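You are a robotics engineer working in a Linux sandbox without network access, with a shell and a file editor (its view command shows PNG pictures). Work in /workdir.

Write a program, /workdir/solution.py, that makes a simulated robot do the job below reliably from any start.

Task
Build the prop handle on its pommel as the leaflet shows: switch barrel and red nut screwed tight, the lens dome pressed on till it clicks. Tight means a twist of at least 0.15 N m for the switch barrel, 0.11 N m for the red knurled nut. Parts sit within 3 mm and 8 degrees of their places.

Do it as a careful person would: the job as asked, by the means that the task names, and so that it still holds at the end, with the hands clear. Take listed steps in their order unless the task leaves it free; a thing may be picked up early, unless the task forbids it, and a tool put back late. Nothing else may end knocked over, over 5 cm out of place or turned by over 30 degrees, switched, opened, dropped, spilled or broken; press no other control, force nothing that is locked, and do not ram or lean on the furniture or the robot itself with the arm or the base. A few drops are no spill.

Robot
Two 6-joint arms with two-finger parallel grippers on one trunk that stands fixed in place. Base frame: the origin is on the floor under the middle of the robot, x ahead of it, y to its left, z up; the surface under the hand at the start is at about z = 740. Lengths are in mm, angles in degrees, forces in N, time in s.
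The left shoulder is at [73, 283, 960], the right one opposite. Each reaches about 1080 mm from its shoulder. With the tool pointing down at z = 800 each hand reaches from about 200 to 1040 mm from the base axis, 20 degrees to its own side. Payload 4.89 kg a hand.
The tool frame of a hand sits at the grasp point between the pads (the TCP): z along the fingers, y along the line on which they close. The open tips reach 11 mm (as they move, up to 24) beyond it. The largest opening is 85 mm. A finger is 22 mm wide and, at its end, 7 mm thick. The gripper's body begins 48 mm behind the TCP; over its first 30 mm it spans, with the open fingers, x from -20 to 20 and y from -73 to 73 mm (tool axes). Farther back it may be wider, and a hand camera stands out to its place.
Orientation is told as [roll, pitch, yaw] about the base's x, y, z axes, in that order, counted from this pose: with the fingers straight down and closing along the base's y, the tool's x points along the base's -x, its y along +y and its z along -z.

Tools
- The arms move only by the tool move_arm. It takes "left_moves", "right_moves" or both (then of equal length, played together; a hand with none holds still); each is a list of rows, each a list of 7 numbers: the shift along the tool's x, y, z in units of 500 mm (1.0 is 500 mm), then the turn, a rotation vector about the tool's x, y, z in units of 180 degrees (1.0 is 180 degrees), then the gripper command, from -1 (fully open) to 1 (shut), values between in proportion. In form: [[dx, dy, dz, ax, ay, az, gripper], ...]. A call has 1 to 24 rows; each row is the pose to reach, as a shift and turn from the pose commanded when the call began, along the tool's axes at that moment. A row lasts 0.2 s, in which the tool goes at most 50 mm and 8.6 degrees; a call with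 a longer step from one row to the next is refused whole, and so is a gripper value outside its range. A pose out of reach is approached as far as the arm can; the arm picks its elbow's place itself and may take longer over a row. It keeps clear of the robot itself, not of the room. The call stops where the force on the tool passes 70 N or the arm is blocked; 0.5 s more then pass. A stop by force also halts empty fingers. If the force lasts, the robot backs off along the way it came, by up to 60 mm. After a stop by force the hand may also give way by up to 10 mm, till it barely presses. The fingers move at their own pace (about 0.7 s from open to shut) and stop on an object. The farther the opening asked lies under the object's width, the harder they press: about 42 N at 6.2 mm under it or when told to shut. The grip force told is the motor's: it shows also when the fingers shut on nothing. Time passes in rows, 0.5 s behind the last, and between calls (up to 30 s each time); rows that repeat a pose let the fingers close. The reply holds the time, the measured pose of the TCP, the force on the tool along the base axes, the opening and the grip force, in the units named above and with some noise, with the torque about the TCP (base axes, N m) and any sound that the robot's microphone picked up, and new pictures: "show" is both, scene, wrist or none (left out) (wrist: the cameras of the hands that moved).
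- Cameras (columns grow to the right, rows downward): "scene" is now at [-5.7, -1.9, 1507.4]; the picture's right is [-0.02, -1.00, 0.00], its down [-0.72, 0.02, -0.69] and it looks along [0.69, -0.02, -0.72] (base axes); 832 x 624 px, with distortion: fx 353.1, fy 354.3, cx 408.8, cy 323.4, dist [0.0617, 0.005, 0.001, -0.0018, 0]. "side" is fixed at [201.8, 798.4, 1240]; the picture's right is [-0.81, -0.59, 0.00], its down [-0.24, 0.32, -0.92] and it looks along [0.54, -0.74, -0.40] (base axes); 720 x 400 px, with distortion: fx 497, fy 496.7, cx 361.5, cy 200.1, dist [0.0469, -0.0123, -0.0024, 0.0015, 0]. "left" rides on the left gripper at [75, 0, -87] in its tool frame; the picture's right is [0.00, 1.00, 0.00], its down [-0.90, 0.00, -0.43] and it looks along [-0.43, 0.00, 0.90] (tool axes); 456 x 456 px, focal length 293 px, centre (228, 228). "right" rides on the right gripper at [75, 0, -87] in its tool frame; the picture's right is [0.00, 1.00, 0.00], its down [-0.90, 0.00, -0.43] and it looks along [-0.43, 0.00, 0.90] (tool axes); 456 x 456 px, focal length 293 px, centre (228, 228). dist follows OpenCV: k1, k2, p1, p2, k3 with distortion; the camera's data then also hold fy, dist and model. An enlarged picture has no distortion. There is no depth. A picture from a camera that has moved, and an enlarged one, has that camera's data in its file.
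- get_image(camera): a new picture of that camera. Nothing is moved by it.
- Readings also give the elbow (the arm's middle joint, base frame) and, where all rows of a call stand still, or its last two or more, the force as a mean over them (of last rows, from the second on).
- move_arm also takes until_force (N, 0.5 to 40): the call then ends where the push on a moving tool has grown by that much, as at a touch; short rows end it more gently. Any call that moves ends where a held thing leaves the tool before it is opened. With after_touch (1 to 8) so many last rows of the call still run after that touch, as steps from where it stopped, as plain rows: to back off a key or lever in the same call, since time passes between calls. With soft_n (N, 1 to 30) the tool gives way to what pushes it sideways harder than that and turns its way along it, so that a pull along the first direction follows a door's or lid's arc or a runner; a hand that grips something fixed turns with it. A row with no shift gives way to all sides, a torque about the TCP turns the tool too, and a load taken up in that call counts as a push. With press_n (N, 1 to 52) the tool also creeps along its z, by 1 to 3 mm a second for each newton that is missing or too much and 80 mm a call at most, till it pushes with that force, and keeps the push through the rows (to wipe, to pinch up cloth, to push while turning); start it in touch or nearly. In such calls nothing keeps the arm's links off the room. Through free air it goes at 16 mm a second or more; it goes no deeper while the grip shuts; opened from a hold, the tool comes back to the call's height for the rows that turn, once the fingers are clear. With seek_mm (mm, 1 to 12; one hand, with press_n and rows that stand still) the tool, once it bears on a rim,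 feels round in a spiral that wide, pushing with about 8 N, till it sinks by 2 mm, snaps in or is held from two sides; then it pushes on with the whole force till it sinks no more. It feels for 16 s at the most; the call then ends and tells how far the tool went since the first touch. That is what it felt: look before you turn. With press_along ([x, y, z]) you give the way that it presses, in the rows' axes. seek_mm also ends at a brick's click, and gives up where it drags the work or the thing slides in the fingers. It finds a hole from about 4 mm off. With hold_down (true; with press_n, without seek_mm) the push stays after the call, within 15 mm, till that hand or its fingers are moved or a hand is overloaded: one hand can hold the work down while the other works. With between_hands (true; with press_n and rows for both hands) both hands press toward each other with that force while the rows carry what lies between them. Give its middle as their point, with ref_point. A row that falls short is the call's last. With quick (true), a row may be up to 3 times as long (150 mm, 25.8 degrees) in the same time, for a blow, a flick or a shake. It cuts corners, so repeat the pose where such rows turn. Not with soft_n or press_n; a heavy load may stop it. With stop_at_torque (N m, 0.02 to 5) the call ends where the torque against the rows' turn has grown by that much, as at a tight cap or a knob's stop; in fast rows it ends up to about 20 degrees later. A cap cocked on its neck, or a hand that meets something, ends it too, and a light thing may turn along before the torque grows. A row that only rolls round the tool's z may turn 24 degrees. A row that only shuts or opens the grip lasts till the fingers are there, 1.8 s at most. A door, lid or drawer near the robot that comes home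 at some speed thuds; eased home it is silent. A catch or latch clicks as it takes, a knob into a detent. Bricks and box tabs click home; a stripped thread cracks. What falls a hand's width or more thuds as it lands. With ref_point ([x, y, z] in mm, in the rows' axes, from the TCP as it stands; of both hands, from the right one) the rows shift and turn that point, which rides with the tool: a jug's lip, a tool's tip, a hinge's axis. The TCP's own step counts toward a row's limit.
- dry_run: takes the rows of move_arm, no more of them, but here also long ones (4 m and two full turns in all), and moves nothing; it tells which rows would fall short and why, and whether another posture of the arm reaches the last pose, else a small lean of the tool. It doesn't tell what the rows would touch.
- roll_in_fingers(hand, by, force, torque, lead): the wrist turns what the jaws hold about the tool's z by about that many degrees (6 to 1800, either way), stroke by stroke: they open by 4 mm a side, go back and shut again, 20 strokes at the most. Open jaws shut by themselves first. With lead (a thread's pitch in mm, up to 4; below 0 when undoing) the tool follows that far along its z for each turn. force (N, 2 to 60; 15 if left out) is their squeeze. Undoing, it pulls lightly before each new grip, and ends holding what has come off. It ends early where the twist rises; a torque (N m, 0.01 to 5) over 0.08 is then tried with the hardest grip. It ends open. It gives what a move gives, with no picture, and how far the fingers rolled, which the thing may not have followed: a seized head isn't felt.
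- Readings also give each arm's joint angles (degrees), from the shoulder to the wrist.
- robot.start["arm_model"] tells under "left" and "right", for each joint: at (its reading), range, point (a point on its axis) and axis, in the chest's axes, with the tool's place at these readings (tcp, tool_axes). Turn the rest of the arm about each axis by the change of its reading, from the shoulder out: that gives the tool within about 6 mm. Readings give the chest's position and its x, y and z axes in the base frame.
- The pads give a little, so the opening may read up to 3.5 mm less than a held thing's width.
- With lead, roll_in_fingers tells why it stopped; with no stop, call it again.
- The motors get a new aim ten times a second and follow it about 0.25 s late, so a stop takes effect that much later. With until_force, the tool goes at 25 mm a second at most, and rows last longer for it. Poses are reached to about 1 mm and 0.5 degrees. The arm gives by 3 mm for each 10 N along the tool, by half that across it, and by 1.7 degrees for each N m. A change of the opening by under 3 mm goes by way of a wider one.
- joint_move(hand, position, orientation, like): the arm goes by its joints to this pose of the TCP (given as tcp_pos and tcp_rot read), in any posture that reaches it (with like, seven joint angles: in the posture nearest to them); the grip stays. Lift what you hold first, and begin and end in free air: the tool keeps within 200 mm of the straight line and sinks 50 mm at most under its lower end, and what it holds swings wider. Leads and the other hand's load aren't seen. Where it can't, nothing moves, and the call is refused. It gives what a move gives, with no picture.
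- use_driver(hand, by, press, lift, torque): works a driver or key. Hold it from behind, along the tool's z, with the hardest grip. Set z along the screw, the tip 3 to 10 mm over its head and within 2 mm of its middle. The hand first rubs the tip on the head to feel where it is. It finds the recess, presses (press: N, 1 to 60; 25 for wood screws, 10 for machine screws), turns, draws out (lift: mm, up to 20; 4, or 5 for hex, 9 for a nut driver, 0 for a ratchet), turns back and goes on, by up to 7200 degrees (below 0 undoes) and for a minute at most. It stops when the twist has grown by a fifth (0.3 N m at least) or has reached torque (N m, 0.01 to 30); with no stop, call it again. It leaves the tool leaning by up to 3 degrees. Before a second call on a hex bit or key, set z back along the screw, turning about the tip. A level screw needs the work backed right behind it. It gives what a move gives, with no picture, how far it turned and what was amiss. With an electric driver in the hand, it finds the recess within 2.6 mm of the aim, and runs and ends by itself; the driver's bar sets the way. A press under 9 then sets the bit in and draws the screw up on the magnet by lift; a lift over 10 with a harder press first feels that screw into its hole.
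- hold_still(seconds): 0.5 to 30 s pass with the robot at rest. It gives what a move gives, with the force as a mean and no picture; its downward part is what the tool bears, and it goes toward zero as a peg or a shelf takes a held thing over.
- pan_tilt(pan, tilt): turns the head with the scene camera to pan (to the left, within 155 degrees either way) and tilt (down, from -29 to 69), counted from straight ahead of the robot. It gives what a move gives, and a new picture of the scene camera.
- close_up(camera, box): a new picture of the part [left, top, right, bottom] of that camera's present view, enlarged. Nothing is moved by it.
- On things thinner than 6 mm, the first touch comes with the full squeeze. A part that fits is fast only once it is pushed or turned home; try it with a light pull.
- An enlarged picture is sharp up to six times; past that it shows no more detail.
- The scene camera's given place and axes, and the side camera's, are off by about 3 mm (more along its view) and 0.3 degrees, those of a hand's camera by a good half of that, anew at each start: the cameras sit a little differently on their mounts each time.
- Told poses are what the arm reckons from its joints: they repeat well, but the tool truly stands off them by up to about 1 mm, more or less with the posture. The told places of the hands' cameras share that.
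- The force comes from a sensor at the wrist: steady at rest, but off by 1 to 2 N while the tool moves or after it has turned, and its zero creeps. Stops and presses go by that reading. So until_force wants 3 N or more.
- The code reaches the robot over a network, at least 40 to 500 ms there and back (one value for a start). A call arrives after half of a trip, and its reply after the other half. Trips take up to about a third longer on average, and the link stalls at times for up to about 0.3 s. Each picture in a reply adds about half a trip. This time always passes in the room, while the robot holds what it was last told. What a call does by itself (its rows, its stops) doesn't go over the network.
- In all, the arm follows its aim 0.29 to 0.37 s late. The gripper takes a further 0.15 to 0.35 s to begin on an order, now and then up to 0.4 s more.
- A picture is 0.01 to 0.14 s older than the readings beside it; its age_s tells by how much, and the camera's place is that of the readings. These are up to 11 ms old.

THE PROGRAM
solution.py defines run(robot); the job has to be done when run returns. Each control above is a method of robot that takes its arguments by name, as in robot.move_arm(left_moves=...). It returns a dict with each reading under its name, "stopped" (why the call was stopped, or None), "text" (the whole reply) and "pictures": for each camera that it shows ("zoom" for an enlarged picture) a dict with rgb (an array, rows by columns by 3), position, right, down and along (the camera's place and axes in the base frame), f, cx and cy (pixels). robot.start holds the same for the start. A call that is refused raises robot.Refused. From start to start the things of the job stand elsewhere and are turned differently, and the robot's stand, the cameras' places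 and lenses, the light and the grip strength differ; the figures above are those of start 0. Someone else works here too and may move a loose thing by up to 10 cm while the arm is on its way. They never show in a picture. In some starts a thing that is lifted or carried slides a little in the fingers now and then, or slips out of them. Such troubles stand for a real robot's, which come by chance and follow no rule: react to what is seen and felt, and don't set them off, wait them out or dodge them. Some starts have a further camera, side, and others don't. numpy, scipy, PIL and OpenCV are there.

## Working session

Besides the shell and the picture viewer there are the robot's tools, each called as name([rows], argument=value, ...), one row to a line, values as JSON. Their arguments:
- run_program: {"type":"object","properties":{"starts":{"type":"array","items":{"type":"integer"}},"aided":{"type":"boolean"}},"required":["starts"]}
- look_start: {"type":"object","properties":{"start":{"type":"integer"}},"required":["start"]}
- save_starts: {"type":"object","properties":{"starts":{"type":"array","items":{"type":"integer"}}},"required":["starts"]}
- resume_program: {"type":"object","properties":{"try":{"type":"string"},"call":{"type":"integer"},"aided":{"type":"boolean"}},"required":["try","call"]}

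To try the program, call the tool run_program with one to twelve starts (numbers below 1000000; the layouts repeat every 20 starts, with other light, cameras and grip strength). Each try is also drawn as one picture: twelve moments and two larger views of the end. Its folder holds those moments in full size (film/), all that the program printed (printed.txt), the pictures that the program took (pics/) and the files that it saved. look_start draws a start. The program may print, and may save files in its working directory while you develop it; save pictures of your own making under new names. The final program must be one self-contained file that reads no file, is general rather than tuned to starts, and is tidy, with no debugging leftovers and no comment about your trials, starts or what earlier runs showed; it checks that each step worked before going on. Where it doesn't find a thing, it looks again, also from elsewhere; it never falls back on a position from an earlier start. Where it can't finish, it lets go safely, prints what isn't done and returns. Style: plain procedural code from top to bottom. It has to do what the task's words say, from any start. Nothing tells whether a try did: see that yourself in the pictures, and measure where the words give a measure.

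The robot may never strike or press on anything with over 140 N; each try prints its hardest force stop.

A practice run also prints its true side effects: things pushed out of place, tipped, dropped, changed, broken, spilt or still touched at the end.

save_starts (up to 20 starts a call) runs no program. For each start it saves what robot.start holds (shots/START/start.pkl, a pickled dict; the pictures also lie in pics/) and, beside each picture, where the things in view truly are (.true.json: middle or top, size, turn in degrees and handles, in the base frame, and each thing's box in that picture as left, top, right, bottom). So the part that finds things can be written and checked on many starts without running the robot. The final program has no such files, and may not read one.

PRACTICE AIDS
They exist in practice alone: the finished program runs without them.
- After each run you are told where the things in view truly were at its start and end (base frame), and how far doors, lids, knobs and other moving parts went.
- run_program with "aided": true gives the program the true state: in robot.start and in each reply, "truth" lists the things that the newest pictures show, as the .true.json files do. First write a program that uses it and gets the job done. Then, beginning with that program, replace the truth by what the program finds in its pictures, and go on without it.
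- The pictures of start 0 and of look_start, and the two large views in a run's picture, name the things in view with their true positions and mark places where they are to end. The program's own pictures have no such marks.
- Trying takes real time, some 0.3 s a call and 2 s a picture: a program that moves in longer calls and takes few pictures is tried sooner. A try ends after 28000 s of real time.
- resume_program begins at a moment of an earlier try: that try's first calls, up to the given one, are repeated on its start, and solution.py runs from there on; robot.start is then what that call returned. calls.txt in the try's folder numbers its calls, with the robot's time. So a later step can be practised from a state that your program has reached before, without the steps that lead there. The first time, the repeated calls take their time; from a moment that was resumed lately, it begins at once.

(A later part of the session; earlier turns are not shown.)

```bash
cd /workdir && cat src/c_motion.py src/d_look.py
```

```text
# ---------------------------------------------------------------- arms and clearance

def posture(hand, poses):
    """Where the arm's joints lie for tool poses, its wrist angles, and whether it gets there."""
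    shoulder = np.array([60, 420 * SIDE[hand], 960])
    fingers = poses[..., :3, 2]
    wrist = place(poses) - 242 * fingers
    x, y, _ = np.moveaxis(wrist - shoulder, -1, 0)
    heading = np.arctan2(y, x) + SIDE[hand] * np.arcsin(134 / np.maximum(np.hypot(x, y), 135))
    ahead = np.stack([np.cos(heading), np.sin(heading), 0 * heading], -1)
    left = np.cross(Z, ahead)
    link = unit(np.cross(fingers, left))
    knuckle = wrist - 100 * link
    forearm_end = knuckle + 134 * SIDE[hand] * left
    span = norm(forearm_end - shoulder, axis=-1, keepdims=True)
    towards = unit(forearm_end - shoulder)
    along = (span ** 2 + 425 ** 2 - 392 ** 2) / (2 * span)
    elbow = shoulder + along * towards + np.sqrt(np.maximum(425 ** 2 - along ** 2, 0)) * np.cross(towards, left)
    pitch = np.arctan2(link[..., 2], (link * ahead).sum(-1))
    swing = np.arcsin(np.clip((fingers * left).sum(-1), -1, 1))
    roll = np.arctan2((link * poses[..., :3, 1]).sum(-1), -(link * poses[..., :3, 0]).sum(-1))
    angles = np.degrees(np.stack([heading, pitch, swing, roll], -1))
    reached = (span[..., 0] < 809) & ((towards * ahead).sum(-1) * span[..., 0] > 150) & (span[..., 0] > 230)
    reached &= (np.abs(angles) < (80, 110, 68, 170)).all(-1)
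    return dict(joints=(place(poses) - 135 * fingers, wrist, knuckle, forearm_end, elbow),
                angles=angles, reached=reached)


def fingertip(gap):
    """How far the fingertips reach beyond the TCP at an opening."""
    return np.sqrt(57.15 ** 2 - (gap / 2 - 5) ** 2) - 32.55


def hand_spheres(narrow, wide):
    """Rows [x, y, z, radius] in the tool frame that cover the hand as it moves between two openings."""
    tip, across = fingertip(narrow), np.linspace(-11, 11, 5)
    half = [*product(across, (narrow / 2, wide / 2 + 7), [tip], [0]),
            *product((-8, 0, 8), [wide / 2 + 4], tip - np.array([4, 12, 21, 30]), [3.5]),
            *product((-9, 9), (wide / 2 + 11, wide / 2 + 22), [tip - 48], [11]),
            *product((-10, 10), (7, 24, 44, 62), [-57], [10]),
            (0, 16, -76, 25), (0, 48, -76, 25), (0, 20, -102, 38)]
    fittings = [(81, 0, -100, 26), (52, 0, -112, 18), (-40, 0, -152, 10), *product([-43], (-9, 9), (-91, -110), [16])]
    return np.vstack([half, np.multiply(half, (1, -1, 1, 1)), fittings])


def arm_spheres(joints):
    """Centres and radii of spheres that cover the arm from the hand to the elbow."""
    links = zip(joints, joints[1:], (3, 2, 2, 6), (44, 64, 64, 62), (64, 64, 64, 62))
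    spheres = [(a + s * (b - a), first + s * s * (last - first))
               for a, b, count, first, last in links for s in np.arange(count) / count]
    return np.stack([centre for centre, _ in spheres], -2), np.array([radius for _, radius in spheres])


def obstacles(hand, margin=1.0, without=None):
    """Everything that a hand has to keep off, grown by how unsure its place is."""
    board, tip = world["board"], rod_tip()
    solids = [box(board, (-2000, -2000, -500), (2000, 2000, 1.2)),
              box(board, (BOARD_X[0] - margin, -BOARD_Y - margin, -500),
                  (BOARD_X[1] + margin, BOARD_Y + margin, BOARD_TOP + 1.2)),
              cylinder(board, 45 + 2 * margin, 0, HOLDER_TOP + 2),
              cylinder(frame(tip), ROD_RADIUS + 2, board[2, 3] - tip[2], 2),
              box(board, (TABLE_X[1] + 10, -2000, 0), (2000, 2000, 2000)),
              box(board, (-2000, -2000, 0), (2000, -TABLE_Y - 8, 2000))]
    if "leaflet" in world:
        slope, half = world["leaflet"] @ frame(axes=about(Y, LEAFLET_LEAN)), LEAFLET_WIDTH / 2 + 8 * margin
        solids.append(box(slope, (-8 * margin, -half, -20), (300, half, LEAFLET_HEIGHT + 10)))
    for kind, pose in world["built"]:
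        solids += part_solids(kind, pose, 0.3) if pose is not without else []
    for part in world["loose"]:
        solids += part_solids(part["kind"], part["pose"], 4 * margin) if part["pose"] is not without else []
    parked = parking(other(hand))
    centres, radii = arm_spheres(posture(other(hand), parked)["joints"])
    solids += [cylinder(frame(centre), radius, -radius, radius) for centre, radius in zip(centres[1::2], radii[1::2])]
    return solids + [cylinder(parked, 100, -130, 30)]


def clearance(hand, poses, spheres, solids):
    """The room between the arm and the solids at each tool pose; far below zero where the pose is out of reach."""
    arm = posture(hand, poses)
    reached = arm["reached"]
    centres, radii = arm_spheres([joint[reached] for joint in arm["joints"]])
    centres = np.concatenate([apply(poses[reached], spheres[:, :3]), centres], -2)
    room = np.full(reached.shape, -100.0)
    room[reached] = (distance(centres, solids) - np.append(spheres[:, 3], radii)).min(-1)
    return room


def effort(hand, poses):
    """How far the hand has to go to each pose, and how awkward the arm is there."""
    angles, now = posture(hand, poses)["angles"], tool(hand)
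    heading, pitch, swing, roll = angles.T
    journey = norm(angles - posture(hand, now)["angles"], axis=1) / 80 + norm(place(poses - now), axis=1) / 900
    return journey + (heading / 45) ** 2 + (np.hypot(pitch, swing) / 45) ** 4 + (roll / 130) ** 2


# ---------------------------------------------------------------- moving

def other(hand):
    return "left" if hand == "right" else "right"


def reading(hand, name):
    return np.array(rig["reply"][f"{hand}_{name}"], float)


def tool(hand):
    axes = Rotation.from_euler("xyz", reading(hand, "tcp_rot"), degrees=True).as_matrix() @ DOWN
    return frame(reading(hand, "tcp_pos"), axes)


def wrist_roll(hand, poses):
    return posture(hand, poses)["angles"][..., 3]


def way(hand, start, goal, step=45, swivel=8):
    """Poses along a straight line, with the wrist turning the way that stays inside its range."""
    first, last = posture(hand, np.array([start, goal]))["angles"]
    count = max(1, int(np.ceil(norm(place(goal - start)) / step)))
    while True:
        share = np.linspace(0, 1, count + 1)[:, None]
        angles = first + share * (last - first)
        axes = Rotation.from_euler("ZYX", angles[:, :3] * (1, -1, 1), degrees=True).as_matrix()
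        poses = frame(place(start) + share * place(goal - start), axes @ DOWN @ about(Z, angles[:, 3]))
        widest = angle_between(poses[1:], poses[:-1]).max()
        if widest <= swivel:
            return poses[1:]
        count = int(np.ceil(count * widest / swivel))


def play(hand, poses, **options):
    """Takes the tool through the poses, one to a row. True unless it was stopped."""
    start = tool(hand)
    for first in range(0, len(poses), 24):
        batch = np.array(poses[first:first + 24])
        steps = inv(start) @ batch
        grip = np.full(len(steps), 1 - 2 * rig["gap"][hand] / OPEN)
        rows = np.column_stack([place(steps) / 500, Rotation.from_matrix(steps[:, :3, :3]).as_rotvec() / np.pi, grip])
        rig["reply"] = rig["robot"].move_arm(**{f"{hand}_moves": rows.round(9).tolist()}, **options)
        rig["heard"] += rig["reply"]["text"].partition("heard:")[2].partition("\n")[0]
        if rig["reply"]["stopped"]:
            return False
        start = batch[-1]
    return True


def move(hand, goal, step=45):
    """A straight move through free air that ends at rest. A hand that meets something goes back."""
    start = tool(hand)
    for _ in range(3):
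        if not play(hand, [*way(hand, tool(hand), goal, step), goal]):
            raise RuntimeError(f"the {hand} arm was stopped: {rig['reply']['stopped']}")
        if norm(reading(hand, "contact_force")) > 16:
            play(hand, way(hand, tool(hand), start, 20))
            raise RuntimeError(f"the {hand} hand has met something")
        if norm(place(tool(hand) - goal)) < 4 and angle_between(tool(hand), goal) < 2:
            return
    raise RuntimeError(f"the {hand} arm fell short")


def set_fingers(hand, gap):
    if gap != rig["gap"][hand]:
        rig["gap"][hand] = gap
        play(hand, [tool(hand)] * 2)


def feel(hand, goal, step=4, force=6):
    """A slow straight move that ends at a touch. Returns how far short of the goal it ended."""
    for _ in range(4):
        start = tool(hand)
        if play(hand, way(hand, start, goal, step), until_force=force):
            return 0
        if norm(place(tool(hand) - start)) < 1.5:
            break
        step = min(step, 1.5)
    return norm(place(goal - tool(hand)))


def parking(hand):
    return frame((480, 320 * SIDE[hand], 1290), DOWN)


def route(hand, goal):
    """The stops on a short way to a pose that keeps the arm and its load clear of everything."""
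    start, solids = tool(hand), obstacles(hand)
    gap = reading(hand, "finger_gap")
    spheres = hand_spheres(gap, gap)
    if hand in rig["held"]:
        kind, grip, _ = rig["held"][hand]
        spheres = np.vstack([spheres, (*place(grip), 30 if kind in FACING else PARTS[kind]["radius"] + 3)])
    stops = [start, goal, parking(hand)]
    heights = max(start[2, 3], goal[2, 3]), rod_tip()[2] + 60, rod_tip()[2] + 150
    for end, height, limit in product((start, goal), heights, (np.inf, rod_tip()[0] - 130)):
        stops.append(frame((min(end[0, 3], limit), end[1, 3], height), end[:3, :3]))
    stops = np.array(stops)
    angles = posture(hand, stops)["angles"][:, 1:]
    cost = 5 + np.hypot(norm(place(stops[:, None] - stops), axis=2) / 45, norm(angles[:, None] - angles, axis=2) / 8)
    tightest = {}
    while True:
        before, order = dijkstra(cost, indices=1, return_predecessors=True)[1], [0]
        while order[-1] != 1:
            order.append(before[order[-1]])
        legs = list(zip(order, order[1:]))
        if all(leg in tightest for leg in legs):
            break
        for a, b in set(legs) - set(tightest):
            room = clearance(hand, way(hand, stops[a], stops[b], 12, 4), spheres, solids)
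            tightest[a, b] = room.min()
            cost[b, a] += np.sum(np.maximum(20 - room, 0) ** 2) / 10 + 1000 * np.sum(room < 0)
    if min(tightest[leg] for leg in legs) < min(0, clearance(hand, stops[:2], spheres, solids).min() - 1):
        raise RuntimeError(f"the {hand} arm has no free way")
    return stops[order[1:]]


def travel(hand, goal):
    """Brings a hand to a pose from anywhere, once the other one is out of the way."""
    park(other(hand))
    for stop in route(hand, goal):
        move(hand, stop)


def park(hand):
    if norm(place(tool(hand) - parking(hand))) > 15:
        for stop in route(hand, parking(hand)):
            move(hand, stop)


# ---------------------------------------------------------------- cameras

CAMERA_MOUNT = frame((75, 0, -87.5), about(Y, -25.5) @ about(Z, 90))


def told_camera(picture):
    axes = np.column_stack([picture["right"], picture["down"], picture["along"]])
    return frame(picture["position"], Rotation.from_matrix(axes).as_matrix())


def open_fingers_outline(eye):
    strokes = [[(-11, 42.6, -25.2), (-11, 42.6, 7.8)], [(-8, 42.6, 10.8), (7, 42.6, 10.8)],
               [(11, 49, 6.8), (11, 49, -24.2)], [(11, 43.9, 6.8), (11, 43.9, -24.2)],
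               [(11, 43.6, 7.1), (11, 48.5, 7.1)], [(-11, 43.1, -26.25), (-11, 46.1, -26.25)],
               [(11, 44.5, -26.55), (11, 48.5, -26.55)], [(9.3, 9, -48), (9.3, 14, -48)]]
    steps = (1.2, 0.7, 1.2, 1.2, 0.4, 0.4, 0.4, 0.4)
    finger = np.vstack([lines(stroke, step) for stroke, step in zip(strokes, steps)])
    return np.vstack([finger, finger * (1, -1, 1, 1, -1, 1)])


def calibrate(hand):
    """Finds how a hand's camera really sits on it, from how it sees the open fingers."""
    picture = rig["robot"].get_image(camera=hand)["pictures"][hand]
    view = make_view(picture["rgb"], CAMERA_MOUNT, picture["f"], (picture["cx"], picture["cy"]))
    fingers, score = fit(open_fingers_outline, [view], frame(), (1.5, 1.5, 2, 0.2, 0.2, 0.2))
    if score > rig["lens"].get(hand, {}).get("score", -1):
        mount = inv(fingers) @ CAMERA_MOUNT if score > 0.5 else CAMERA_MOUNT
        rig["lens"][hand] = dict(camera=mount, f=view["f"], centre=view["centre"], score=score)


def hand_view(hand, points, margin):
    """An enlarged picture from a hand's camera that takes in these points, with a margin in mm."""
    lens, local = rig["lens"][hand], apply(inv(tool(hand)), np.reshape(points, (-1, 3)))
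    size, pixels = 2 * lens["centre"] + 1, project(lens, local)
    margin *= lens["f"] / max(apply(inv(lens["camera"]), local)[:, 2].mean(), 1)
    half = min(np.ptp(pixels, axis=0).max() / 2 + margin, size.min() / 2)
    middle = np.clip((pixels.min(0) + pixels.max(0)) / 2, half, size - half)
    window = np.append(middle - half, middle + half).tolist()
    picture = rig["robot"].close_up(camera=hand, box=window)["pictures"]["zoom"]
    steady = frame(place(tool(hand)), (told_camera(picture) @ inv(CAMERA_MOUNT))[:3, :3])
    return make_view(picture["rgb"], steady @ lens["camera"], picture["f"], (picture["cx"], picture["cy"]))


def scene_pixels(picture, points):
    """Where points lie in a plain picture of the scene camera, with its distortion."""
    points = apply(inv(told_camera(picture)), points)
    lens = np.array([[picture["f"], 0, picture["cx"]], [0, picture.get("fy", picture["f"]), picture["cy"]], [0, 0, 1]])
    distortion = np.array(picture.get("dist", np.zeros(5)), float)
    pixels = cv2.projectPoints(points.reshape(-1, 3), np.zeros(3), np.zeros(3), lens, distortion)[0]
    return pixels.reshape(points.shape[:-1] + (2,))


def scene_view(picture, points):
    """One enlarged view of the scene camera that takes in all these points, joined from close-ups."""
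    size = np.array(picture["rgb"].shape[1::-1])
    pixels = np.clip(scene_pixels(picture, points), 0, size)
    (left, top), (right, bottom) = pixels.min(0), pixels.max(0)
    width = min((bottom - top) * size[0] / size[1], right - left)
    tiles = [rig["robot"].close_up(camera="scene", box=np.array([x, top, x + width, bottom]).tolist())
             for x in np.linspace(left, right - width, int((right - left - width) / (0.95 * width) + 1.99))]
    tiles = [tile["pictures"]["zoom"] for tile in tiles]
    f = np.mean([tile["f"] for tile in tiles])
    corners = np.array([(np.multiply(k, tile["rgb"].shape[1::-1]) - (tile["cx"], tile["cy"])) * f / tile["f"]
                        for tile in tiles for k in (0, 1)])
    columns, rows = np.ptp(corners, axis=0).astype(int).tolist()
    rgb = np.zeros((rows, columns, 3), np.uint8)
    for tile, corner in zip(tiles, corners[::2] - corners.min(0)):
        scale = f / tile["f"]
        warp = np.column_stack([scale * np.eye(2), corner + (scale - 1) / 2])
        cv2.warpAffine(tile["rgb"], warp, (columns, rows), rgb, cv2.INTER_LINEAR, cv2.BORDER_TRANSPARENT)
    return make_view(rgb, told_camera(tiles[0]), f, -corners.min(0))


# ---------------------------------------------------------------- looking round

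def wood_spot(picture):
    """Roughly where the wooden holder stands on the table, by its colour."""
    xs, ys = np.mgrid[520:980:2, -300:300:2]
    grid = np.dstack([xs, ys, np.full(xs.shape, TABLE_HEIGHT + HOLDER_TOP)])
    colours = sample(picture["rgb"], scene_pixels(picture, grid)) + 1.0
    colours /= np.median(colours, (0, 1))
    warmth = cv2.blur(np.clip(colours[..., 0] - colours[..., 2], 0, 0.6), (35, 35))
    return grid.reshape(-1, 3)[warmth.argmax()] - HOLDER_TOP * Z


def table_view():
    """The head's view of the whole table, and where it shows the board."""
    for pan, down in ((0, 46), (12, 52), (-12, 40)):
        picture = rig["robot"].pan_tilt(pan=pan, tilt=down)["pictures"]["scene"]
        guess = world["board"] if "board" in world else frame(wood_spot(picture))
        view = scene_view(picture, apply(guess, list(product((-300, 340), (-TABLE_Y, 0, TABLE_Y), [0]))))
        board, score = fit(board_outline, [view], guess, (10, 10, 4, 0.3, 0.3, 1.5), rounds=5, tries=120)
        if score > 0.35:
            return view, board
    raise RuntimeError("the board with the holder is not in sight")


def viewpoints(axes, offset):
    """Two tool poses, leaning back a little, that have the rod's tip at an offset to the one side and to the other."""
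    at_tip = frame(rod_tip(), about(Y, -6) @ axes)
    return np.array([at_tip @ frame(np.multiply(offset, (-1, side, -1))) for side in (1, -1)])


def sight(hand, outline, guess, axes, offset=(12, 28, 50), slack=6):
    """The place of something at the rod's tip, from two viewpoints. slack: how far the guess may be off."""
    views = []
    for go, pose in zip((travel, move), viewpoints(axes, offset)):
        go(hand, pose)
        views.append(hand_view(hand, apply(guess, outline(1000 * Z + X)[:, :3]), 8 + 1.3 * slack))
    found, score = search(outline, views, guess, slack)
    if score < 0.27:
        raise RuntimeError("the rod's tip is not in sight")
    return place(found)


def nearer_hand(point):
    return "left" if point[1] > 0 else "right"


def find_board():
    """Finds the board with the head, and then its exact place and height from the rod's tip."""
    rough = world["board"] = upright(table_view()[1])
    try:
        tip = sight(nearer_hand(rod_tip()), rod_outline, frame(rod_tip()), DOWN, (16, 30, 65), 18)
    finally:
        del world["board"]
    world["board"] = frame(tip - ROD_TIP * Z, rough[:3, :3])


def survey():
    """Looks over the whole table for the leaflet and the loose parts."""
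    for hand in SIDE:
        park(hand)
    view, board = table_view()
    view["camera"] = world["board"] @ inv(board) @ view["camera"]
    if "leaflet" not in world:
        edges = lines(leaflet_corners() * (0.4, 1, 0.4), 4)
        guesses = [world["board"] @ frame((185, y, 0)) for y in range(-150, 151, 50)]
        world["leaflet"] = best_of(fit(lambda eye: edges, [view], guess, (20, 25, 0, 0, 0, 5), rounds=5)
                                   for guess in guesses)[0]
    for part in world["loose"]:
        part["score"] = 0.35
    find_parts(view, still_loose())


def sightings_of(kind):
    return sorted((part for part in world["loose"] if part["kind"] == kind), key=lambda part: -part["score"])


def vantage(point, least):
    """A hand, and a free pose from which it sees a point from at least so far away."""
    spin, lean, back = np.array(list(product(range(0, 360, 30), (0, -20, -40), (least, least + 120)))).T
    poses = frame(point, about(Z, spin) @ about(Y, lean) @ DOWN) @ frame(np.outer(-back, Z))
    options = []
    for hand in SIDE:
        free = clearance(hand, poses, hand_spheres(SHUT, OPEN), obstacles(hand)) > 15
        options += [(cost, hand, k) for k, cost in enumerate(effort(hand, poses) + back / 100) if free[k]]
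    _, hand, k = min(options, default=(0, nearer_hand(point), None))
    return hand, parking(hand) if k is None else poses[k]


def locate(kind):
    """The surest sighting of a loose part. If there is none, the head looks again, and then the hands search."""
    if not sightings_of(kind):
        survey()
    for y, x in product((-130, -390, 130, 390), (120, -110, 330)):
        if sightings_of(kind):
            break
        point = apply(world["board"], (x, y, 0))
        hand, lookout = vantage(point, 300)
        set_fingers(hand, OPEN)
        travel(hand, lookout)
        find_parts(hand_view(hand, point, 170), [kind])
    if not sightings_of(kind):
        world["absent"] = []
        raise RuntimeError(f"no {kind} is in sight")
    return sightings_of(kind)[0]


def look_at(hand, part):
    """Measures a loose part from close by. False if it has to be seen from another side first."""
    kind, near = part["kind"], place(part["pose"])
    view = hand_view(hand, apply(part["pose"], hull(kind)), 32)
    pose, score = best_of(recognise(view, kind, near, slack) for slack in (10, 30))
    rivals = set(likely_kinds(view, place(pose), still_loose())) - {kind, BARREL} if kind != BARREL else []
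    mistaken = any(recognise(view, rival, place(pose), 8)[1] > score + 0.03 for rival in rivals)
    if mistaken or score < (0.28 if kind == BARREL else 0.35):
        forget(part)
        world["absent"].append((kind, near))
        raise RuntimeError(f"the {kind} is not where it was seen")
    part.update(pose=pose, score=1)
    if kind != BARREL:
        return True
    part["pose"], switch = find_marker(view, kind, pose)
    if switch < 0.3:
        x, y, _ = apply(inv(pose), place(view["camera"]))
        part["pose"] = pose @ frame(axes=about(Z, np.degrees(np.arctan2(y, x)) + 150))
    return switch >= 0.3 or tilt(pose) > 25


def forget(part):
    world["loose"] = [kept for kept in world["loose"] if kept is not part]


def look_in_hand(hand):
    """Measures how the held part sits in the fingers by now."""
    kind, grip, origin = rig["held"][hand]
    pose = tool(hand)
    view = hand_view(hand, apply(pose @ grip, hull(kind)), 16)
    outline, spin = partial(part_outline, kind, marker=kind in FACING), 3 if kind in FACING else 1
    (near, score), (far, far_score) = (
        fit(outline, [view], pose @ grip, (slide, 0.5, slide, 1, 2 * slide, spin), pose[:3, :3], 4, 60)
        for slide in (1, 4))
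    if max(score, far_score) < (0.42 if kind == DOME else 0.28) or not holding(hand, width(kind)):
        raise RuntimeError(f"the {kind} has slipped")
    rig["held"][hand] = kind, inv(pose) @ (far if far_score > score + 0.06 else near), origin
    return rig["held"][hand][1]


def holding(hand, size):
    return abs(reading(hand, "finger_gap") - size + 0.5) < 2.5


def inspect(hand, dropped=False):
    """Checks that the newest part sits on the stack, and measures where its lug or switch points."""
    kind, pose = world["built"][-1]
    lookouts = frame(rod_tip() + 45 * Z, about(Z, (0, 70, -70, 140, -140)) @ about(Y, -20) @ DOWN) @ frame(-14 * X)
    seen, slack = False, 4 if dropped else 2
    for lookout in lookouts[clearance(hand, lookouts, hand_spheres(SHUT, OPEN), obstacles(hand)) > 5]:
        travel(hand, lookout)
        view = hand_view(hand, apply(pose, hull(kind)), 20)
        found, score = fit(partial(part_outline, kind), [view], pose, (1, 1, slack, 0.5, 0.5, 0), rounds=4)
        if score > 0.3 and norm(place(found - pose)) < 4 * slack:
            seen = True
            found, marker = find_marker(view, kind, found) if kind in FACING else (found, 1)
            if marker > 0.3:
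                world["built"][-1] = kind, frame(place(pose), about(Z, yaw(found)))
                return found
    if not seen and (dropped or kind not in LEAD_IN):
        world["built"].pop()
    raise RuntimeError(f"the {kind} does not show in its place")
```

```bash
cd /workdir && cat src/e_handle.py
```

```text
# ---------------------------------------------------------------- planning grasps

LOOKOUT = frame((-14, 0, -58))      # from a grasp back to where the hand looks at the part
SPARE_GAP = 16                      # how much wider than a part the fingers open
SELF_RIGHTING = 0, 48, -48, 60, -60, 66, -66, 72, -72   # leans from which a tapered part drops onto its foot


def holds(kind):
    """Tool poses in a part's frame that pinch it across its middle, and how awkward each is."""
    low, high = PARTS[kind]["band"]
    half, tip = min((high - low) / 2, 18), fingertip(width(kind))
    lean, middle, aside, depth = np.array(list(product(
        range(-132, 133, 12), {low + half, high - half}, range(-9, 10, 3), np.linspace(half - 1.5, -0.5, 4)))).T
    poses = raised(frame(axes=about(Y, lean) @ DOWN), middle) @ frame(np.outer(aside, X) + np.outer(depth - tip, Z))
    x, _, z = apply(inv(poses), np.outer(np.linspace(low, high, 50), Z)).T
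    overlap = (high - low) * ((np.abs(x) < 10.5) & (z < tip) & (z > tip - 36)).mean(0)
    cost = np.abs(lean) / (25 if kind == BARREL else 12) + (aside / 6) ** 2 + (8 / np.maximum(overlap, 1)) ** 2
    spins = np.array([spin for spin in range(0, 360, 10) if kind != COLLAR or abs(wrap(2 * spin)) <= 120])
    towards_lug = (wrap(2 * spins) / 60) ** 2 * (kind == COLLAR)
    poses = frame(axes=about(Z, spins))[:, None] @ poses[overlap > 2.8]
    return poses.reshape(-1, 4, 4), np.add.outer(towards_lug, cost[overlap > 2.8]).ravel()


def grasps(part, poses, cost, margin):
    """Yields the hands and tool poses that can take a loose part, the best first."""
    kind = part["kind"]
    spheres, own = hand_spheres(width(kind), width(kind) + SPARE_GAP), part_solids(kind, part["pose"], -0.6)
    hands = [hand for hand in SIDE if part["pose"][1, 3] * SIDE[hand] > -220]
    cost = {hand: cost + effort(hand, poses) + world["setbacks"] * rng.random(len(cost)) for hand in hands}
    limits = np.sort(np.concatenate([*cost.values()]))[::400]
    for low, high in zip(limits, [*limits[1:], np.inf]):
        found = []
        for hand in hands:
            batch = np.flatnonzero((cost[hand] >= low) & (cost[hand] < high))
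            both = np.array([poses[batch], poses[batch] @ LOOKOUT])
            free = clearance(hand, both, spheres, obstacles(hand, margin, part["pose"]) + own).min(0) > 0
            room = clearance(hand, both[:, free], spheres, obstacles(hand, 3, part["pose"])).min(0)
            found += [(cost[hand][k] - min(r, 0) / 4, hand, k) for k, r in zip(batch[free], room)]
        for _, hand, k in sorted(found):
            yield hand, poses[k]


def rod_places(kind):
    """The poses that a part may have as it sits just on the rod's tip."""
    yaws = [FACING[kind]] if kind in FACING else np.arange(0, 360, 10)
    return frame(rod_tip() + (PARTS[kind]["height"] / 2 - LEAD_IN.get(kind, 10)) * Z, about(Z, yaws))


def spare_places(kind, without=None):
    """Upright poses just over a few free places on the board that both hands reach."""
    grid = np.array(list(product(range(-145, 0, 20), range(-240, 241, 20), [BOARD_TOP + 4])))
    points, solids = apply(world["board"], grid), [cylinder(world["board"], 60, 0, ROD_TIP)]
    for part in world["loose"]:
        solids += part_solids(part["kind"], part["pose"]) if part["pose"] is not without else []
    room, chosen = np.minimum(distance(points, solids), 65), []
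    for k in np.argsort(norm(grid[:, :2] - (-130, 0), axis=1) / 12 - room):
        if room[k] > room.max() - 20 and all(norm(points[k] - point) > 70 for point in chosen):
            chosen.append(points[k])
    middles = np.array(chosen[:3]) + PARTS[kind]["height"] / 2 * Z
    return frame(middles[:, None], about(Z, np.arange(0, 360, 15))).reshape(-1, 4, 4)


def beside(kind, grip):
    """Where the rod's tip has to be, in the tool frame, to show clear of the held part."""
    return 10, PARTS[kind]["radius"] + 12, max(apply(grip, hull(kind))[:, 2].max(), 25) + 20


def plan_release(hand, kind, grip, places):
    """The handiest tool pose that brings a held part to one of these places; None if there is none."""
    on_rod = norm(place(places[0]) - rod_tip()) < 30
    spheres, pivot = hand_spheres(width(kind), width(kind) + SPARE_GAP), place(grip)
    for lean in SELF_RIGHTING if kind in (EMITTER, DOME) and not on_rod else [0]:
        poses = places @ inv(grip) @ frame(pivot, about(Y, lean)) @ frame(-pivot)
        foot, lowest = (apply(pose, hull(kind))[:, 2].min() for pose in (places[0], poses[0] @ grip))
        poses = raised(poses, foot - lowest)
        passed = [poses, raised(poses, 30 if on_rod else 50)]
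        passed += list(viewpoints(poses[:, :3, :3], beside(kind, grip))) if on_rod else []
        poses = poses[clearance(hand, np.array(passed), spheres, obstacles(hand, 2)).min(0) > 0]
        if len(poses):
            return poses[effort(hand, poses).argmin()]
    return None


def plan_grasp(part):
    """A hand and a tool pose to take a part with, and whether it can go on the rod when held so; or None."""
    kind = part["kind"]
    poses, cost = holds(kind)
    from_above = (tilt(poses) > 179) & (norm(place(poses)[:, :2], axis=1) < 1) & (np.abs(yaw(poses)) < 35)
    doubtful = kind == DOME and (tilt(part["pose"]) > 6 or abs(off_board(place(part["pose"]))) < 14)
    ways = [False] if doubtful else [True] if part.get("stood") else [True, False]
    for worst, direct, margin in product((4, 10, np.inf), ways, (1, 0.3)):
        usable = (cost < worst) & (from_above & (tilt(part["pose"]) < 25) if direct and kind == BARREL else True)
        if not usable.any():
            continue
        places, refused = rod_places(kind) if direct else spare_places(kind, part["pose"]), set()
        for hand, goal in grasps(part, part["pose"] @ poses[usable], cost[usable], margin):
            grip = inv(goal) @ part["pose"]
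            alike = hand, *grip[:3, 0 if kind in FACING and direct else 2:].round(1).flat
            if alike not in refused and plan_release(hand, kind, grip, places) is not None:
                return hand, goal, direct
            refused.add(alike)
    return None


# ---------------------------------------------------------------- picking and placing

def approach(part):
    """Brings a hand up to a part, and looks at it until the planned grasp fits what is seen."""
    sure = False
    for looks in range(7):
        plan = plan_grasp(part)
        if not plan and looks > 1:
            break
        hand, lookout = (plan[0], plan[1] @ LOOKOUT) if plan else vantage(place(part["pose"]), 130 + 40 * looks)
        set_fingers(hand, width(part["kind"]) + SPARE_GAP)
        there = norm(place(tool(hand) - lookout)) < 12 and angle_between(tool(hand), lookout) < 16
        if not (sure and there):
            travel(hand, lookout)
        if plan and sure and (there or looks > 3):
            return plan
        sure = look_at(hand, part)
    raise RuntimeError(f"neither hand can take the {part['kind']}")


def take_hold(hand, goal, size, gap=SHUT):
    """Goes in along the fingers and shuts them on something of this size."""
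    opening, ready = rig["gap"][hand], goal @ frame(-40 * Z)
    move(hand, ready, 20)
    if feel(hand, goal) < 2.5:
        set_fingers(hand, gap)
        if holding(hand, size):
            return
    set_fingers(hand, opening)
    move(hand, ready, 15)
    raise RuntimeError(f"the {hand} hand missed its hold")


def pick(part):
    hand, goal, direct = approach(part)
    take_hold(hand, goal, width(part["kind"]))
    grip = inv(tool(hand)) @ part["pose"]
    rig["held"][hand] = part["kind"], frame(place(grip) * (1, 0, 1), grip[:3, :3]), goal
    forget(part)
    move(hand, raised(goal, 45), 15)
    return hand, direct


def put_down(hand, goal):
    """Lowers the held part until it touches at about this tool pose, and lets go."""
    kind, grip, _ = rig["held"][hand]
    travel(hand, raised(goal, 45))
    if not feel(hand, raised(goal, 4)):
        feel(hand, raised(goal, -7), 1.5, 4)
    world["loose"].append(dict(kind=kind, pose=tool(hand) @ grip, score=2))
    let_go(hand)
    move(hand, tool(hand) @ frame(-45 * Z), 15)


def let_go(hand):
    set_fingers(hand, width(rig["held"].pop(hand)[0]) + SPARE_GAP)


def fetch(kind):
    """Picks a part up so that it can go on the rod. One that lies awkwardly is first stood on a free place."""
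    for _ in range(4):
        hand, direct = pick(locate(kind))
        if direct:
            return hand
        goal = plan_release(hand, kind, look_in_hand(hand), spare_places(kind))
        if goal is None:
            break
        put_down(hand, goal)
        world["loose"][-1]["stood"] = True
    raise RuntimeError(f"the {kind} cannot be stood upright")


def line_up(hand):
    """Holds the part just over the rod. Returns the tool pose at which its bore meets the tip."""
    kind, grip, _ = rig["held"][hand]
    goal = plan_release(hand, kind, grip, rod_places(kind))
    if goal is None:
        raise RuntimeError(f"the {kind} cannot go on the rod as it is held")
    tip = sight(hand, rod_outline, frame(rod_tip()), goal[:3, :3], beside(kind, grip))
    grip = look_in_hand(hand)
    facing = about(Z, FACING.get(kind, yaw(goal @ grip)))
    mouth = frame(tip + PARTS[kind]["height"] / 2 * Z, facing) @ inv(grip)
    rise = mouth[2, 3] + 12 - tool(hand)[2, 3]
    if rise > 0:
        move(hand, raised(tool(hand), rise))
    move(hand, raised(mouth, 9), 15)
    move(hand, raised(mouth, 4), 3)
    return mouth


def enter_built(kind):
    seat = np.append(place(world["board"])[:2], stack_top() + PARTS[kind]["height"] / 2)
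    world["built"].append((kind, frame(seat, about(Z, FACING.get(kind, 0)))))
    world["loose"] = [part for part in world["loose"] if part["kind"] in still_loose()]


def thread_on(hand):
    """Feels the held part onto the rod, lowers it as far as the hand can go, and lets go."""
    kind, rig["heard"] = rig["held"][hand][0], ""
    for attempt in range(3):
        mouth = line_up(hand)
        feel(hand, raised(mouth, -3 - LEAD_IN.get(kind, 7)), 1.5, 5)
        for seek in ({}, dict(seek_mm=3))[:attempt + 1]:
            if mouth[2, 3] - tool(hand)[2, 3] < 4:
                play(hand, [tool(hand)] * 4, press_n=8, **seek)
        if mouth[2, 3] - tool(hand)[2, 3] >= 4:
            break
        move(hand, raised(mouth, 25), 10)
    else:
        raise RuntimeError(f"the {kind} does not go on the rod")
    if kind == BARREL:
        start_thread(hand, place(tool(hand) @ rig["held"][hand][1]))
    elif kind not in LEAD_IN:
        lower = raised(mouth, -np.arange(10, rod_tip()[2] - stack_top() - 1))
        room = clearance(hand, lower, hand_spheres(width(kind), width(kind) + SPARE_GAP), obstacles(hand))
        feel(hand, lower[np.cumprod(room[1:] > 1.5).sum()], 5, 8)
    enter_built(kind)
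    let_go(hand)
    rise_clear(hand)


def rise_clear(hand):
    move(hand, raised(tool(hand), rod_tip()[2] + 45 - tool(hand)[2, 3]), 25)
```

```bash
cd /workdir && cat src/f_fasten.py src/g_run.py; cat dev/make.py; cat dev/rep.sh
```

```text
# ---------------------------------------------------------------- fastening

DRAW_BACK = 70      # how far the fingers draw back from the stack, along their length
FREE_TURN = 6       # how far the open fingers turn before they tighten, to settle the wrist's sensor


def wind(hand, pose, centre, start, end, step, drop=0, **options):
    """Turns a tool pose clockwise about the rod, from one angle to another, sinking by so much on the way."""
    marks = np.linspace(0, 1, int(abs(end - start) / 165) + 2)
    for a, b in zip(marks, marks[1:]):
        share = np.linspace(a, b, int(abs((b - a) * (end - start)) / step) + 2)
        if not play(hand, raised(swung(pose, centre, share * (start - end) - start), -share * drop), **options):
            raise RuntimeError(f"the {hand} wrist was stopped: {rig['reply']['stopped']}")


def start_thread(hand, centre):
    """Gives the held barrel its first turn under a light push, so that it stays on the rod."""
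    play(hand, [tool(hand)] * 4, press_n=6)
    pose = tool(hand)
    wind(hand, pose, centre, 0, 165 - wrist_roll(hand, pose), 8, press_n=6)


def twist(hand, centre):
    """The torque on the tool about the rod, against a clockwise turn."""
    lever = place(tool(hand)) - centre
    return (reading(hand, "ft_torque") + np.cross(lever / 1000, reading(hand, "contact_force")))[2]


def steady_twist(hand, centre):
    readings = []
    for _ in range(3):
        rig["reply"] = rig["robot"].hold_still(seconds=0.5)
        readings.append(twist(hand, centre))
    return np.mean(readings)


def tighten(hand, pose, centre, sweep, limit):
    """Turns the part between the open fingers in small steps, up to a limit of twist. Returns the twist reached.

    The sensor's zero creeps, so it is taken with open fingers both before and after.
    """
    opening, angle, reached = rig["gap"][hand], FREE_TURN, 0
    wind(hand, pose, centre, 0, angle, 4)
    zero = steady_twist(hand, centre)
    while angle < sweep and reached < 0.8 * limit:
        set_fingers(hand, SHUT)
        last = peak = zero
        while angle < sweep and peak - zero < limit:
            wind(hand, pose, centre, angle, angle + 3, 4)
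            angle, peak, last = angle + 3, max(peak, (last + twist(hand, centre)) / 2), twist(hand, centre)
        set_fingers(hand, opening)
        before, zero = zero, steady_twist(hand, centre)
        reached = max(reached, peak - max(before, zero))
    return reached


def reach_down(hand, kind):
    """Brings open fingers round the nut or the barrel's rod. Returns their pose, and how high the part stands."""
    if kind == BARREL:
        seat, over = rod_tip(), -10
        seen = sight(hand, rod_outline, frame(seat + 2 * Z), DOWN)
    else:
        seat, over = place(world["built"][-1][1]), fingertip(width(NUT)) - 2.5
        seen = sight(hand, partial(part_outline, NUT), frame(seat + 4 * Z), DOWN, (20, 28, 55))
    pose = frame(seen + over * Z, DOWN)
    pose = swung(pose, seen, wrist_roll(hand, pose))
    set_fingers(hand, width(kind) + 10)
    move(hand, raised(pose, 45))
    if feel(hand, pose) > 2.5:
        raise RuntimeError(f"the fingers do not get round the {kind}")
    return pose, max(seen[2] - seat[2], 0)


def stroke(hand, kind, pose, angle, drop):
    """Takes a new hold from above, one that slips once the part is seated, and turns it. Returns the lower pose."""
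    set_fingers(hand, width(kind) + 10)
    wind(hand, pose, place(pose), wrist_roll(hand, tool(hand)), -angle / 2, 23)
    set_fingers(hand, SHUT if kind == BARREL else width(kind) - 3)
    if not holding(hand, width(kind)):
        raise RuntimeError(f"the fingers have lost the {kind}")
    wind(hand, pose, place(pose), -angle / 2, angle / 2, 18, drop)
    return raised(pose, -drop)


def run_down(hand, kind):
    """Spins the barrel or the nut down its thread. The open fingers stay round it; returns their pose."""
    pose, excess = reach_down(hand, kind)
    strokes = min(int(excess / PITCH * 360 / 320 + 1.6), STROKES[kind])
    for _ in range(strokes):
        pose = stroke(hand, kind, pose, 320, excess / strokes)
        held = twist(hand, place(pose))
        set_fingers(hand, width(kind) + 10)
        if held - twist(hand, place(pose)) > TIGHT[kind]:
            break
    wind(hand, pose, place(pose), wrist_roll(hand, tool(hand)), 0, 23)
    return pose


def plan_reach(sweep):
    """A hand, and a pose leaning in beside the rod, to turn the newest part clear of its lug or switch; or None."""
    kind, pose = world["built"][-1]
    size, spins = 2 * PARTS[kind]["radius"], np.add.outer((0, 180), (0, 12, -12, 24, -24)).flat
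    spin, lean, depth = np.array(list(product(spins, (-30, 30, -36, 36, -42, 42), (3, 1.5)))).T
    goals = pose @ frame(axes=about(Z, spin) @ about(Y, lean) @ DOWN)
    goals = goals @ frame(np.outer(PARTS[kind]["height"] / 3 - 6 + depth - fingertip(size), Z))
    passed = np.array([swung(goals, place(pose), -angle) @ frame(-back * Z)
                       for back, angle in product((DRAW_BACK, 0), (0, sweep / 2, sweep))])
    options = []
    for hand in SIDE:
        room = clearance(hand, passed, hand_spheres(size, size + SPARE_GAP), obstacles(hand, 2, pose)).min(0)
        costs = effort(hand, goals) + (wrap(2 * spin) / 40) ** 2 - depth
        options += [(cost, hand, k) for k, cost in enumerate(costs) if room[k] > 0.5]
    return next(((hand, goals[k]) for _, hand, k in sorted(options)), None)


def reach_in(sweep):
    """Brings open fingers round the newest part from the side."""
    kind, plan = world["built"][-1][0], plan_reach(sweep)
    if not plan:
        raise RuntimeError(f"neither hand gets at the {kind}")
    hand, goal = plan
    set_fingers(hand, 2 * PARTS[kind]["radius"] + SPARE_GAP)
    travel(hand, goal @ frame(-DRAW_BACK * Z))
    if feel(hand, goal, 5) > 2.5:
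        draw_back(hand)
        raise RuntimeError(f"the fingers do not get round the {kind}")
    return plan


def draw_back(hand):
    move(hand, tool(hand) @ frame(-DRAW_BACK * Z), 25)


def turn_by(seated, angle):
    """Turns the newest part clockwise, from the side."""
    hand, goal = reach_in(angle)
    opening = rig["gap"][hand]
    set_fingers(hand, SHUT)
    wind(hand, goal, place(seated), 0, angle, 3)
    set_fingers(hand, opening)
    draw_back(hand)


def tighten_barrel(seated, sweep, limit):
    hand, goal = reach_in(sweep)
    reached = tighten(hand, goal, place(seated), sweep, limit)
    draw_back(hand)
    return reached


def screw_tight(hand, kind):
    limit = 2.25 * TIGHT[kind]
    for _ in range(3):
        pose = run_down(hand, kind)
        reached = tighten(hand, pose, place(pose), 60, limit) if kind == NUT else 0
        draw_back(hand)
        seated = inspect(hand)
        if kind == BARREL:
            reached = tighten_barrel(seated, 45, limit)
        if reached > TIGHT[kind] + 0.05:
            print(f"The {kind} took a twist of {reached:.2f} N m.")
            return
    raise RuntimeError(f"the {kind} does not get tight")


def restart_thread(hand, facing):
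    """Undoes the barrel until it is free on the rod, and starts it again with its switch facing this way."""
    for _ in range(2):
        turn_by(inspect(hand), -45)
    angle = -(4 * 360 + wrap(facing - yaw(inspect(hand)))) / STROKES[BARREL]
    pose, _ = reach_down(hand, BARREL)
    for _ in range(STROKES[BARREL]):
        pose = stroke(hand, BARREL, pose, angle, PITCH * angle / 360)
    move(hand, raised(tool(hand), 3), 1)
    start_thread(hand, place(pose))
    set_fingers(hand, width(BARREL) + SPARE_GAP)
    draw_back(hand)


def aim_switch(hand):
    """Brings the tight barrel's switch to the front, by a little more twist or by starting its thread anew."""
    facing = FACING[BARREL]
    for attempt in range(7):
        seated = inspect(hand)
        short = wrap(yaw(seated) - FRONT)
        if -5.5 < short < 4:
            return
        if 0 < short < 20 and attempt % 3 < 2:
            tighten_barrel(seated, FREE_TURN + short + 2, 4 * TIGHT[BARREL])
        elif attempt < 5:
            facing -= short - 3
            restart_thread(hand, facing)
            screw_tight(hand, BARREL)
    print("The barrel's switch may not face the front.")


def aim_lug(hand):
    """Checks the collar's lug, and turns the collar where it points astray."""
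    for _ in range(5):
        seated = inspect(hand)
        error = np.clip(wrap(yaw(seated) - FACING[COLLAR]), -60, 60)
        if abs(error) < 3.5 or abs(error) < 5.5 and not plan_reach(error):
            return
        turn_by(seated, error)
    raise RuntimeError("the collar's lug points astray")


def press_dome(hand):
    """Presses on the dome with the shut fingertips, harder each time, until it clicks."""
    guess = raised(world["built"][-1][1], 2)
    middle = sight(hand, partial(part_outline, DOME), guess, DOWN, (16, 28, 55))
    touch = frame(middle + (PARTS[DOME]["height"] / 2 + fingertip(SHUT)) * Z, DOWN)
    set_fingers(hand, SHUT)
    move(hand, raised(touch, 8), 15)
    feel(hand, raised(touch, -4), 1.5, 5)
    for force in (20, 30, 40, 50):
        if not clicked():
            play(hand, [tool(hand)] * 6, press_n=force)
    move(hand, raised(touch, 50), 15)
    if not clicked():
        raise RuntimeError("the lens dome did not click")


def clicked():
    return "snap" in rig["heard"] or "click" in rig["heard"]


# ---------------------------------------------------------------- the job

def build(kind):
    """Puts the next part on, unless it is on already, and makes sure that it sits as it should."""
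    hand = nearer = nearer_hand(rod_tip())
    if len(world["built"]) == world["done"]:
        hand = fetch(kind)
        thread_on(hand)
    if kind == DOME and not clicked():
        press_dome(hand)
    if kind in TIGHT:
        screw_tight(nearer, kind)
    if kind == BARREL:
        aim_switch(nearer)
    elif kind == COLLAR:
        aim_lug(hand)
    elif kind != NUT:
        inspect(hand)


def clear_hands():
    """Puts down what a hand still holds, opens the fingers and takes both hands out of the way."""
    rig["reply"] = rig["robot"].hold_still(seconds=1)
    for hand, (kind, grip, origin) in list(rig["held"].items()):
        if reading(hand, "finger_gap") > 3:
            goal = plan_release(hand, kind, grip, spare_places(kind))
            put_down(hand, origin if goal is None else goal)
            continue
        let_go(hand)
        if norm((place(tool(hand) @ grip) - rod_tip())[:2]) < 8:
            enter_built(kind)
            rise_clear(hand)
            inspect(hand, dropped=True)
    for hand in SIDE:
        if reading(hand, "gripper_force") > 5:
            set_fingers(hand, min(reading(hand, "finger_gap") + SPARE_GAP, OPEN))
        park(hand)


def run(robot):
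    rig.update(robot=robot, reply=robot.start, gap=dict.fromkeys(SIDE, OPEN), lens={}, held={}, heard="")
    world.clear()
    world.update(built=[], loose=[], absent=[], done=0, setbacks=0)
    surveyed = False
    while world["done"] < len(ORDER) and world["setbacks"] < 8:
        try:
            if "board" not in world:
                for hand in SIDE:
                    calibrate(hand)
                    move(hand, parking(hand))
                    calibrate(hand)
                find_board()
            if not surveyed:
                clear_hands()
                survey()
                surveyed = True
            build(ORDER[world["done"]])
            world.update(absent=[], done=world["done"] + 1, setbacks=0)
        except (RuntimeError, robot.Refused) as trouble:
            print(f"At the {ORDER[world['done']]}: {trouble}.")
            world["setbacks"] += 1
            surveyed = False
    try:
        if "board" in world:
            clear_hands()
    except (RuntimeError, robot.Refused) as trouble:
        print(f"The hands are not clear: {trouble}.")
    missing = ORDER[world["done"]:]
    print("Not done: " + ", ".join(missing) + "." if missing else "The prop handle is built.")
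import sys,glob
s=''.join(open(f).read().rstrip()+'\n\n\n' for f in sorted(glob.glob('/workdir/src/*.py'))).rstrip()+'\n'
if sys.argv[1:]!=['final']:
    s+=f"\n_RESUME={('/workdir/runs/'+sys.argv[1]+'.pkl') if sys.argv[1:] else None!r}; _STEPS={sys.argv[2] if sys.argv[2:] else 16}\n"+open('/workdir/dev/tracer.py').read()
open('/workdir/solution.py','w').write(s)
compile(s,'s','exec')
for r in "$@"; do echo "== $r"; grep -E 'tighten|!!|>>|err \(|put_down|Error|reach_in|press_dome|press [0-9]+ 3|feel [1-9]' /workdir/runs/$r/trace.txt | cut -c1-${W:-210} | head -${N:-30}; grep -m1 ' grip [0-9]' /workdir/runs/$r/trace.txt; done
```

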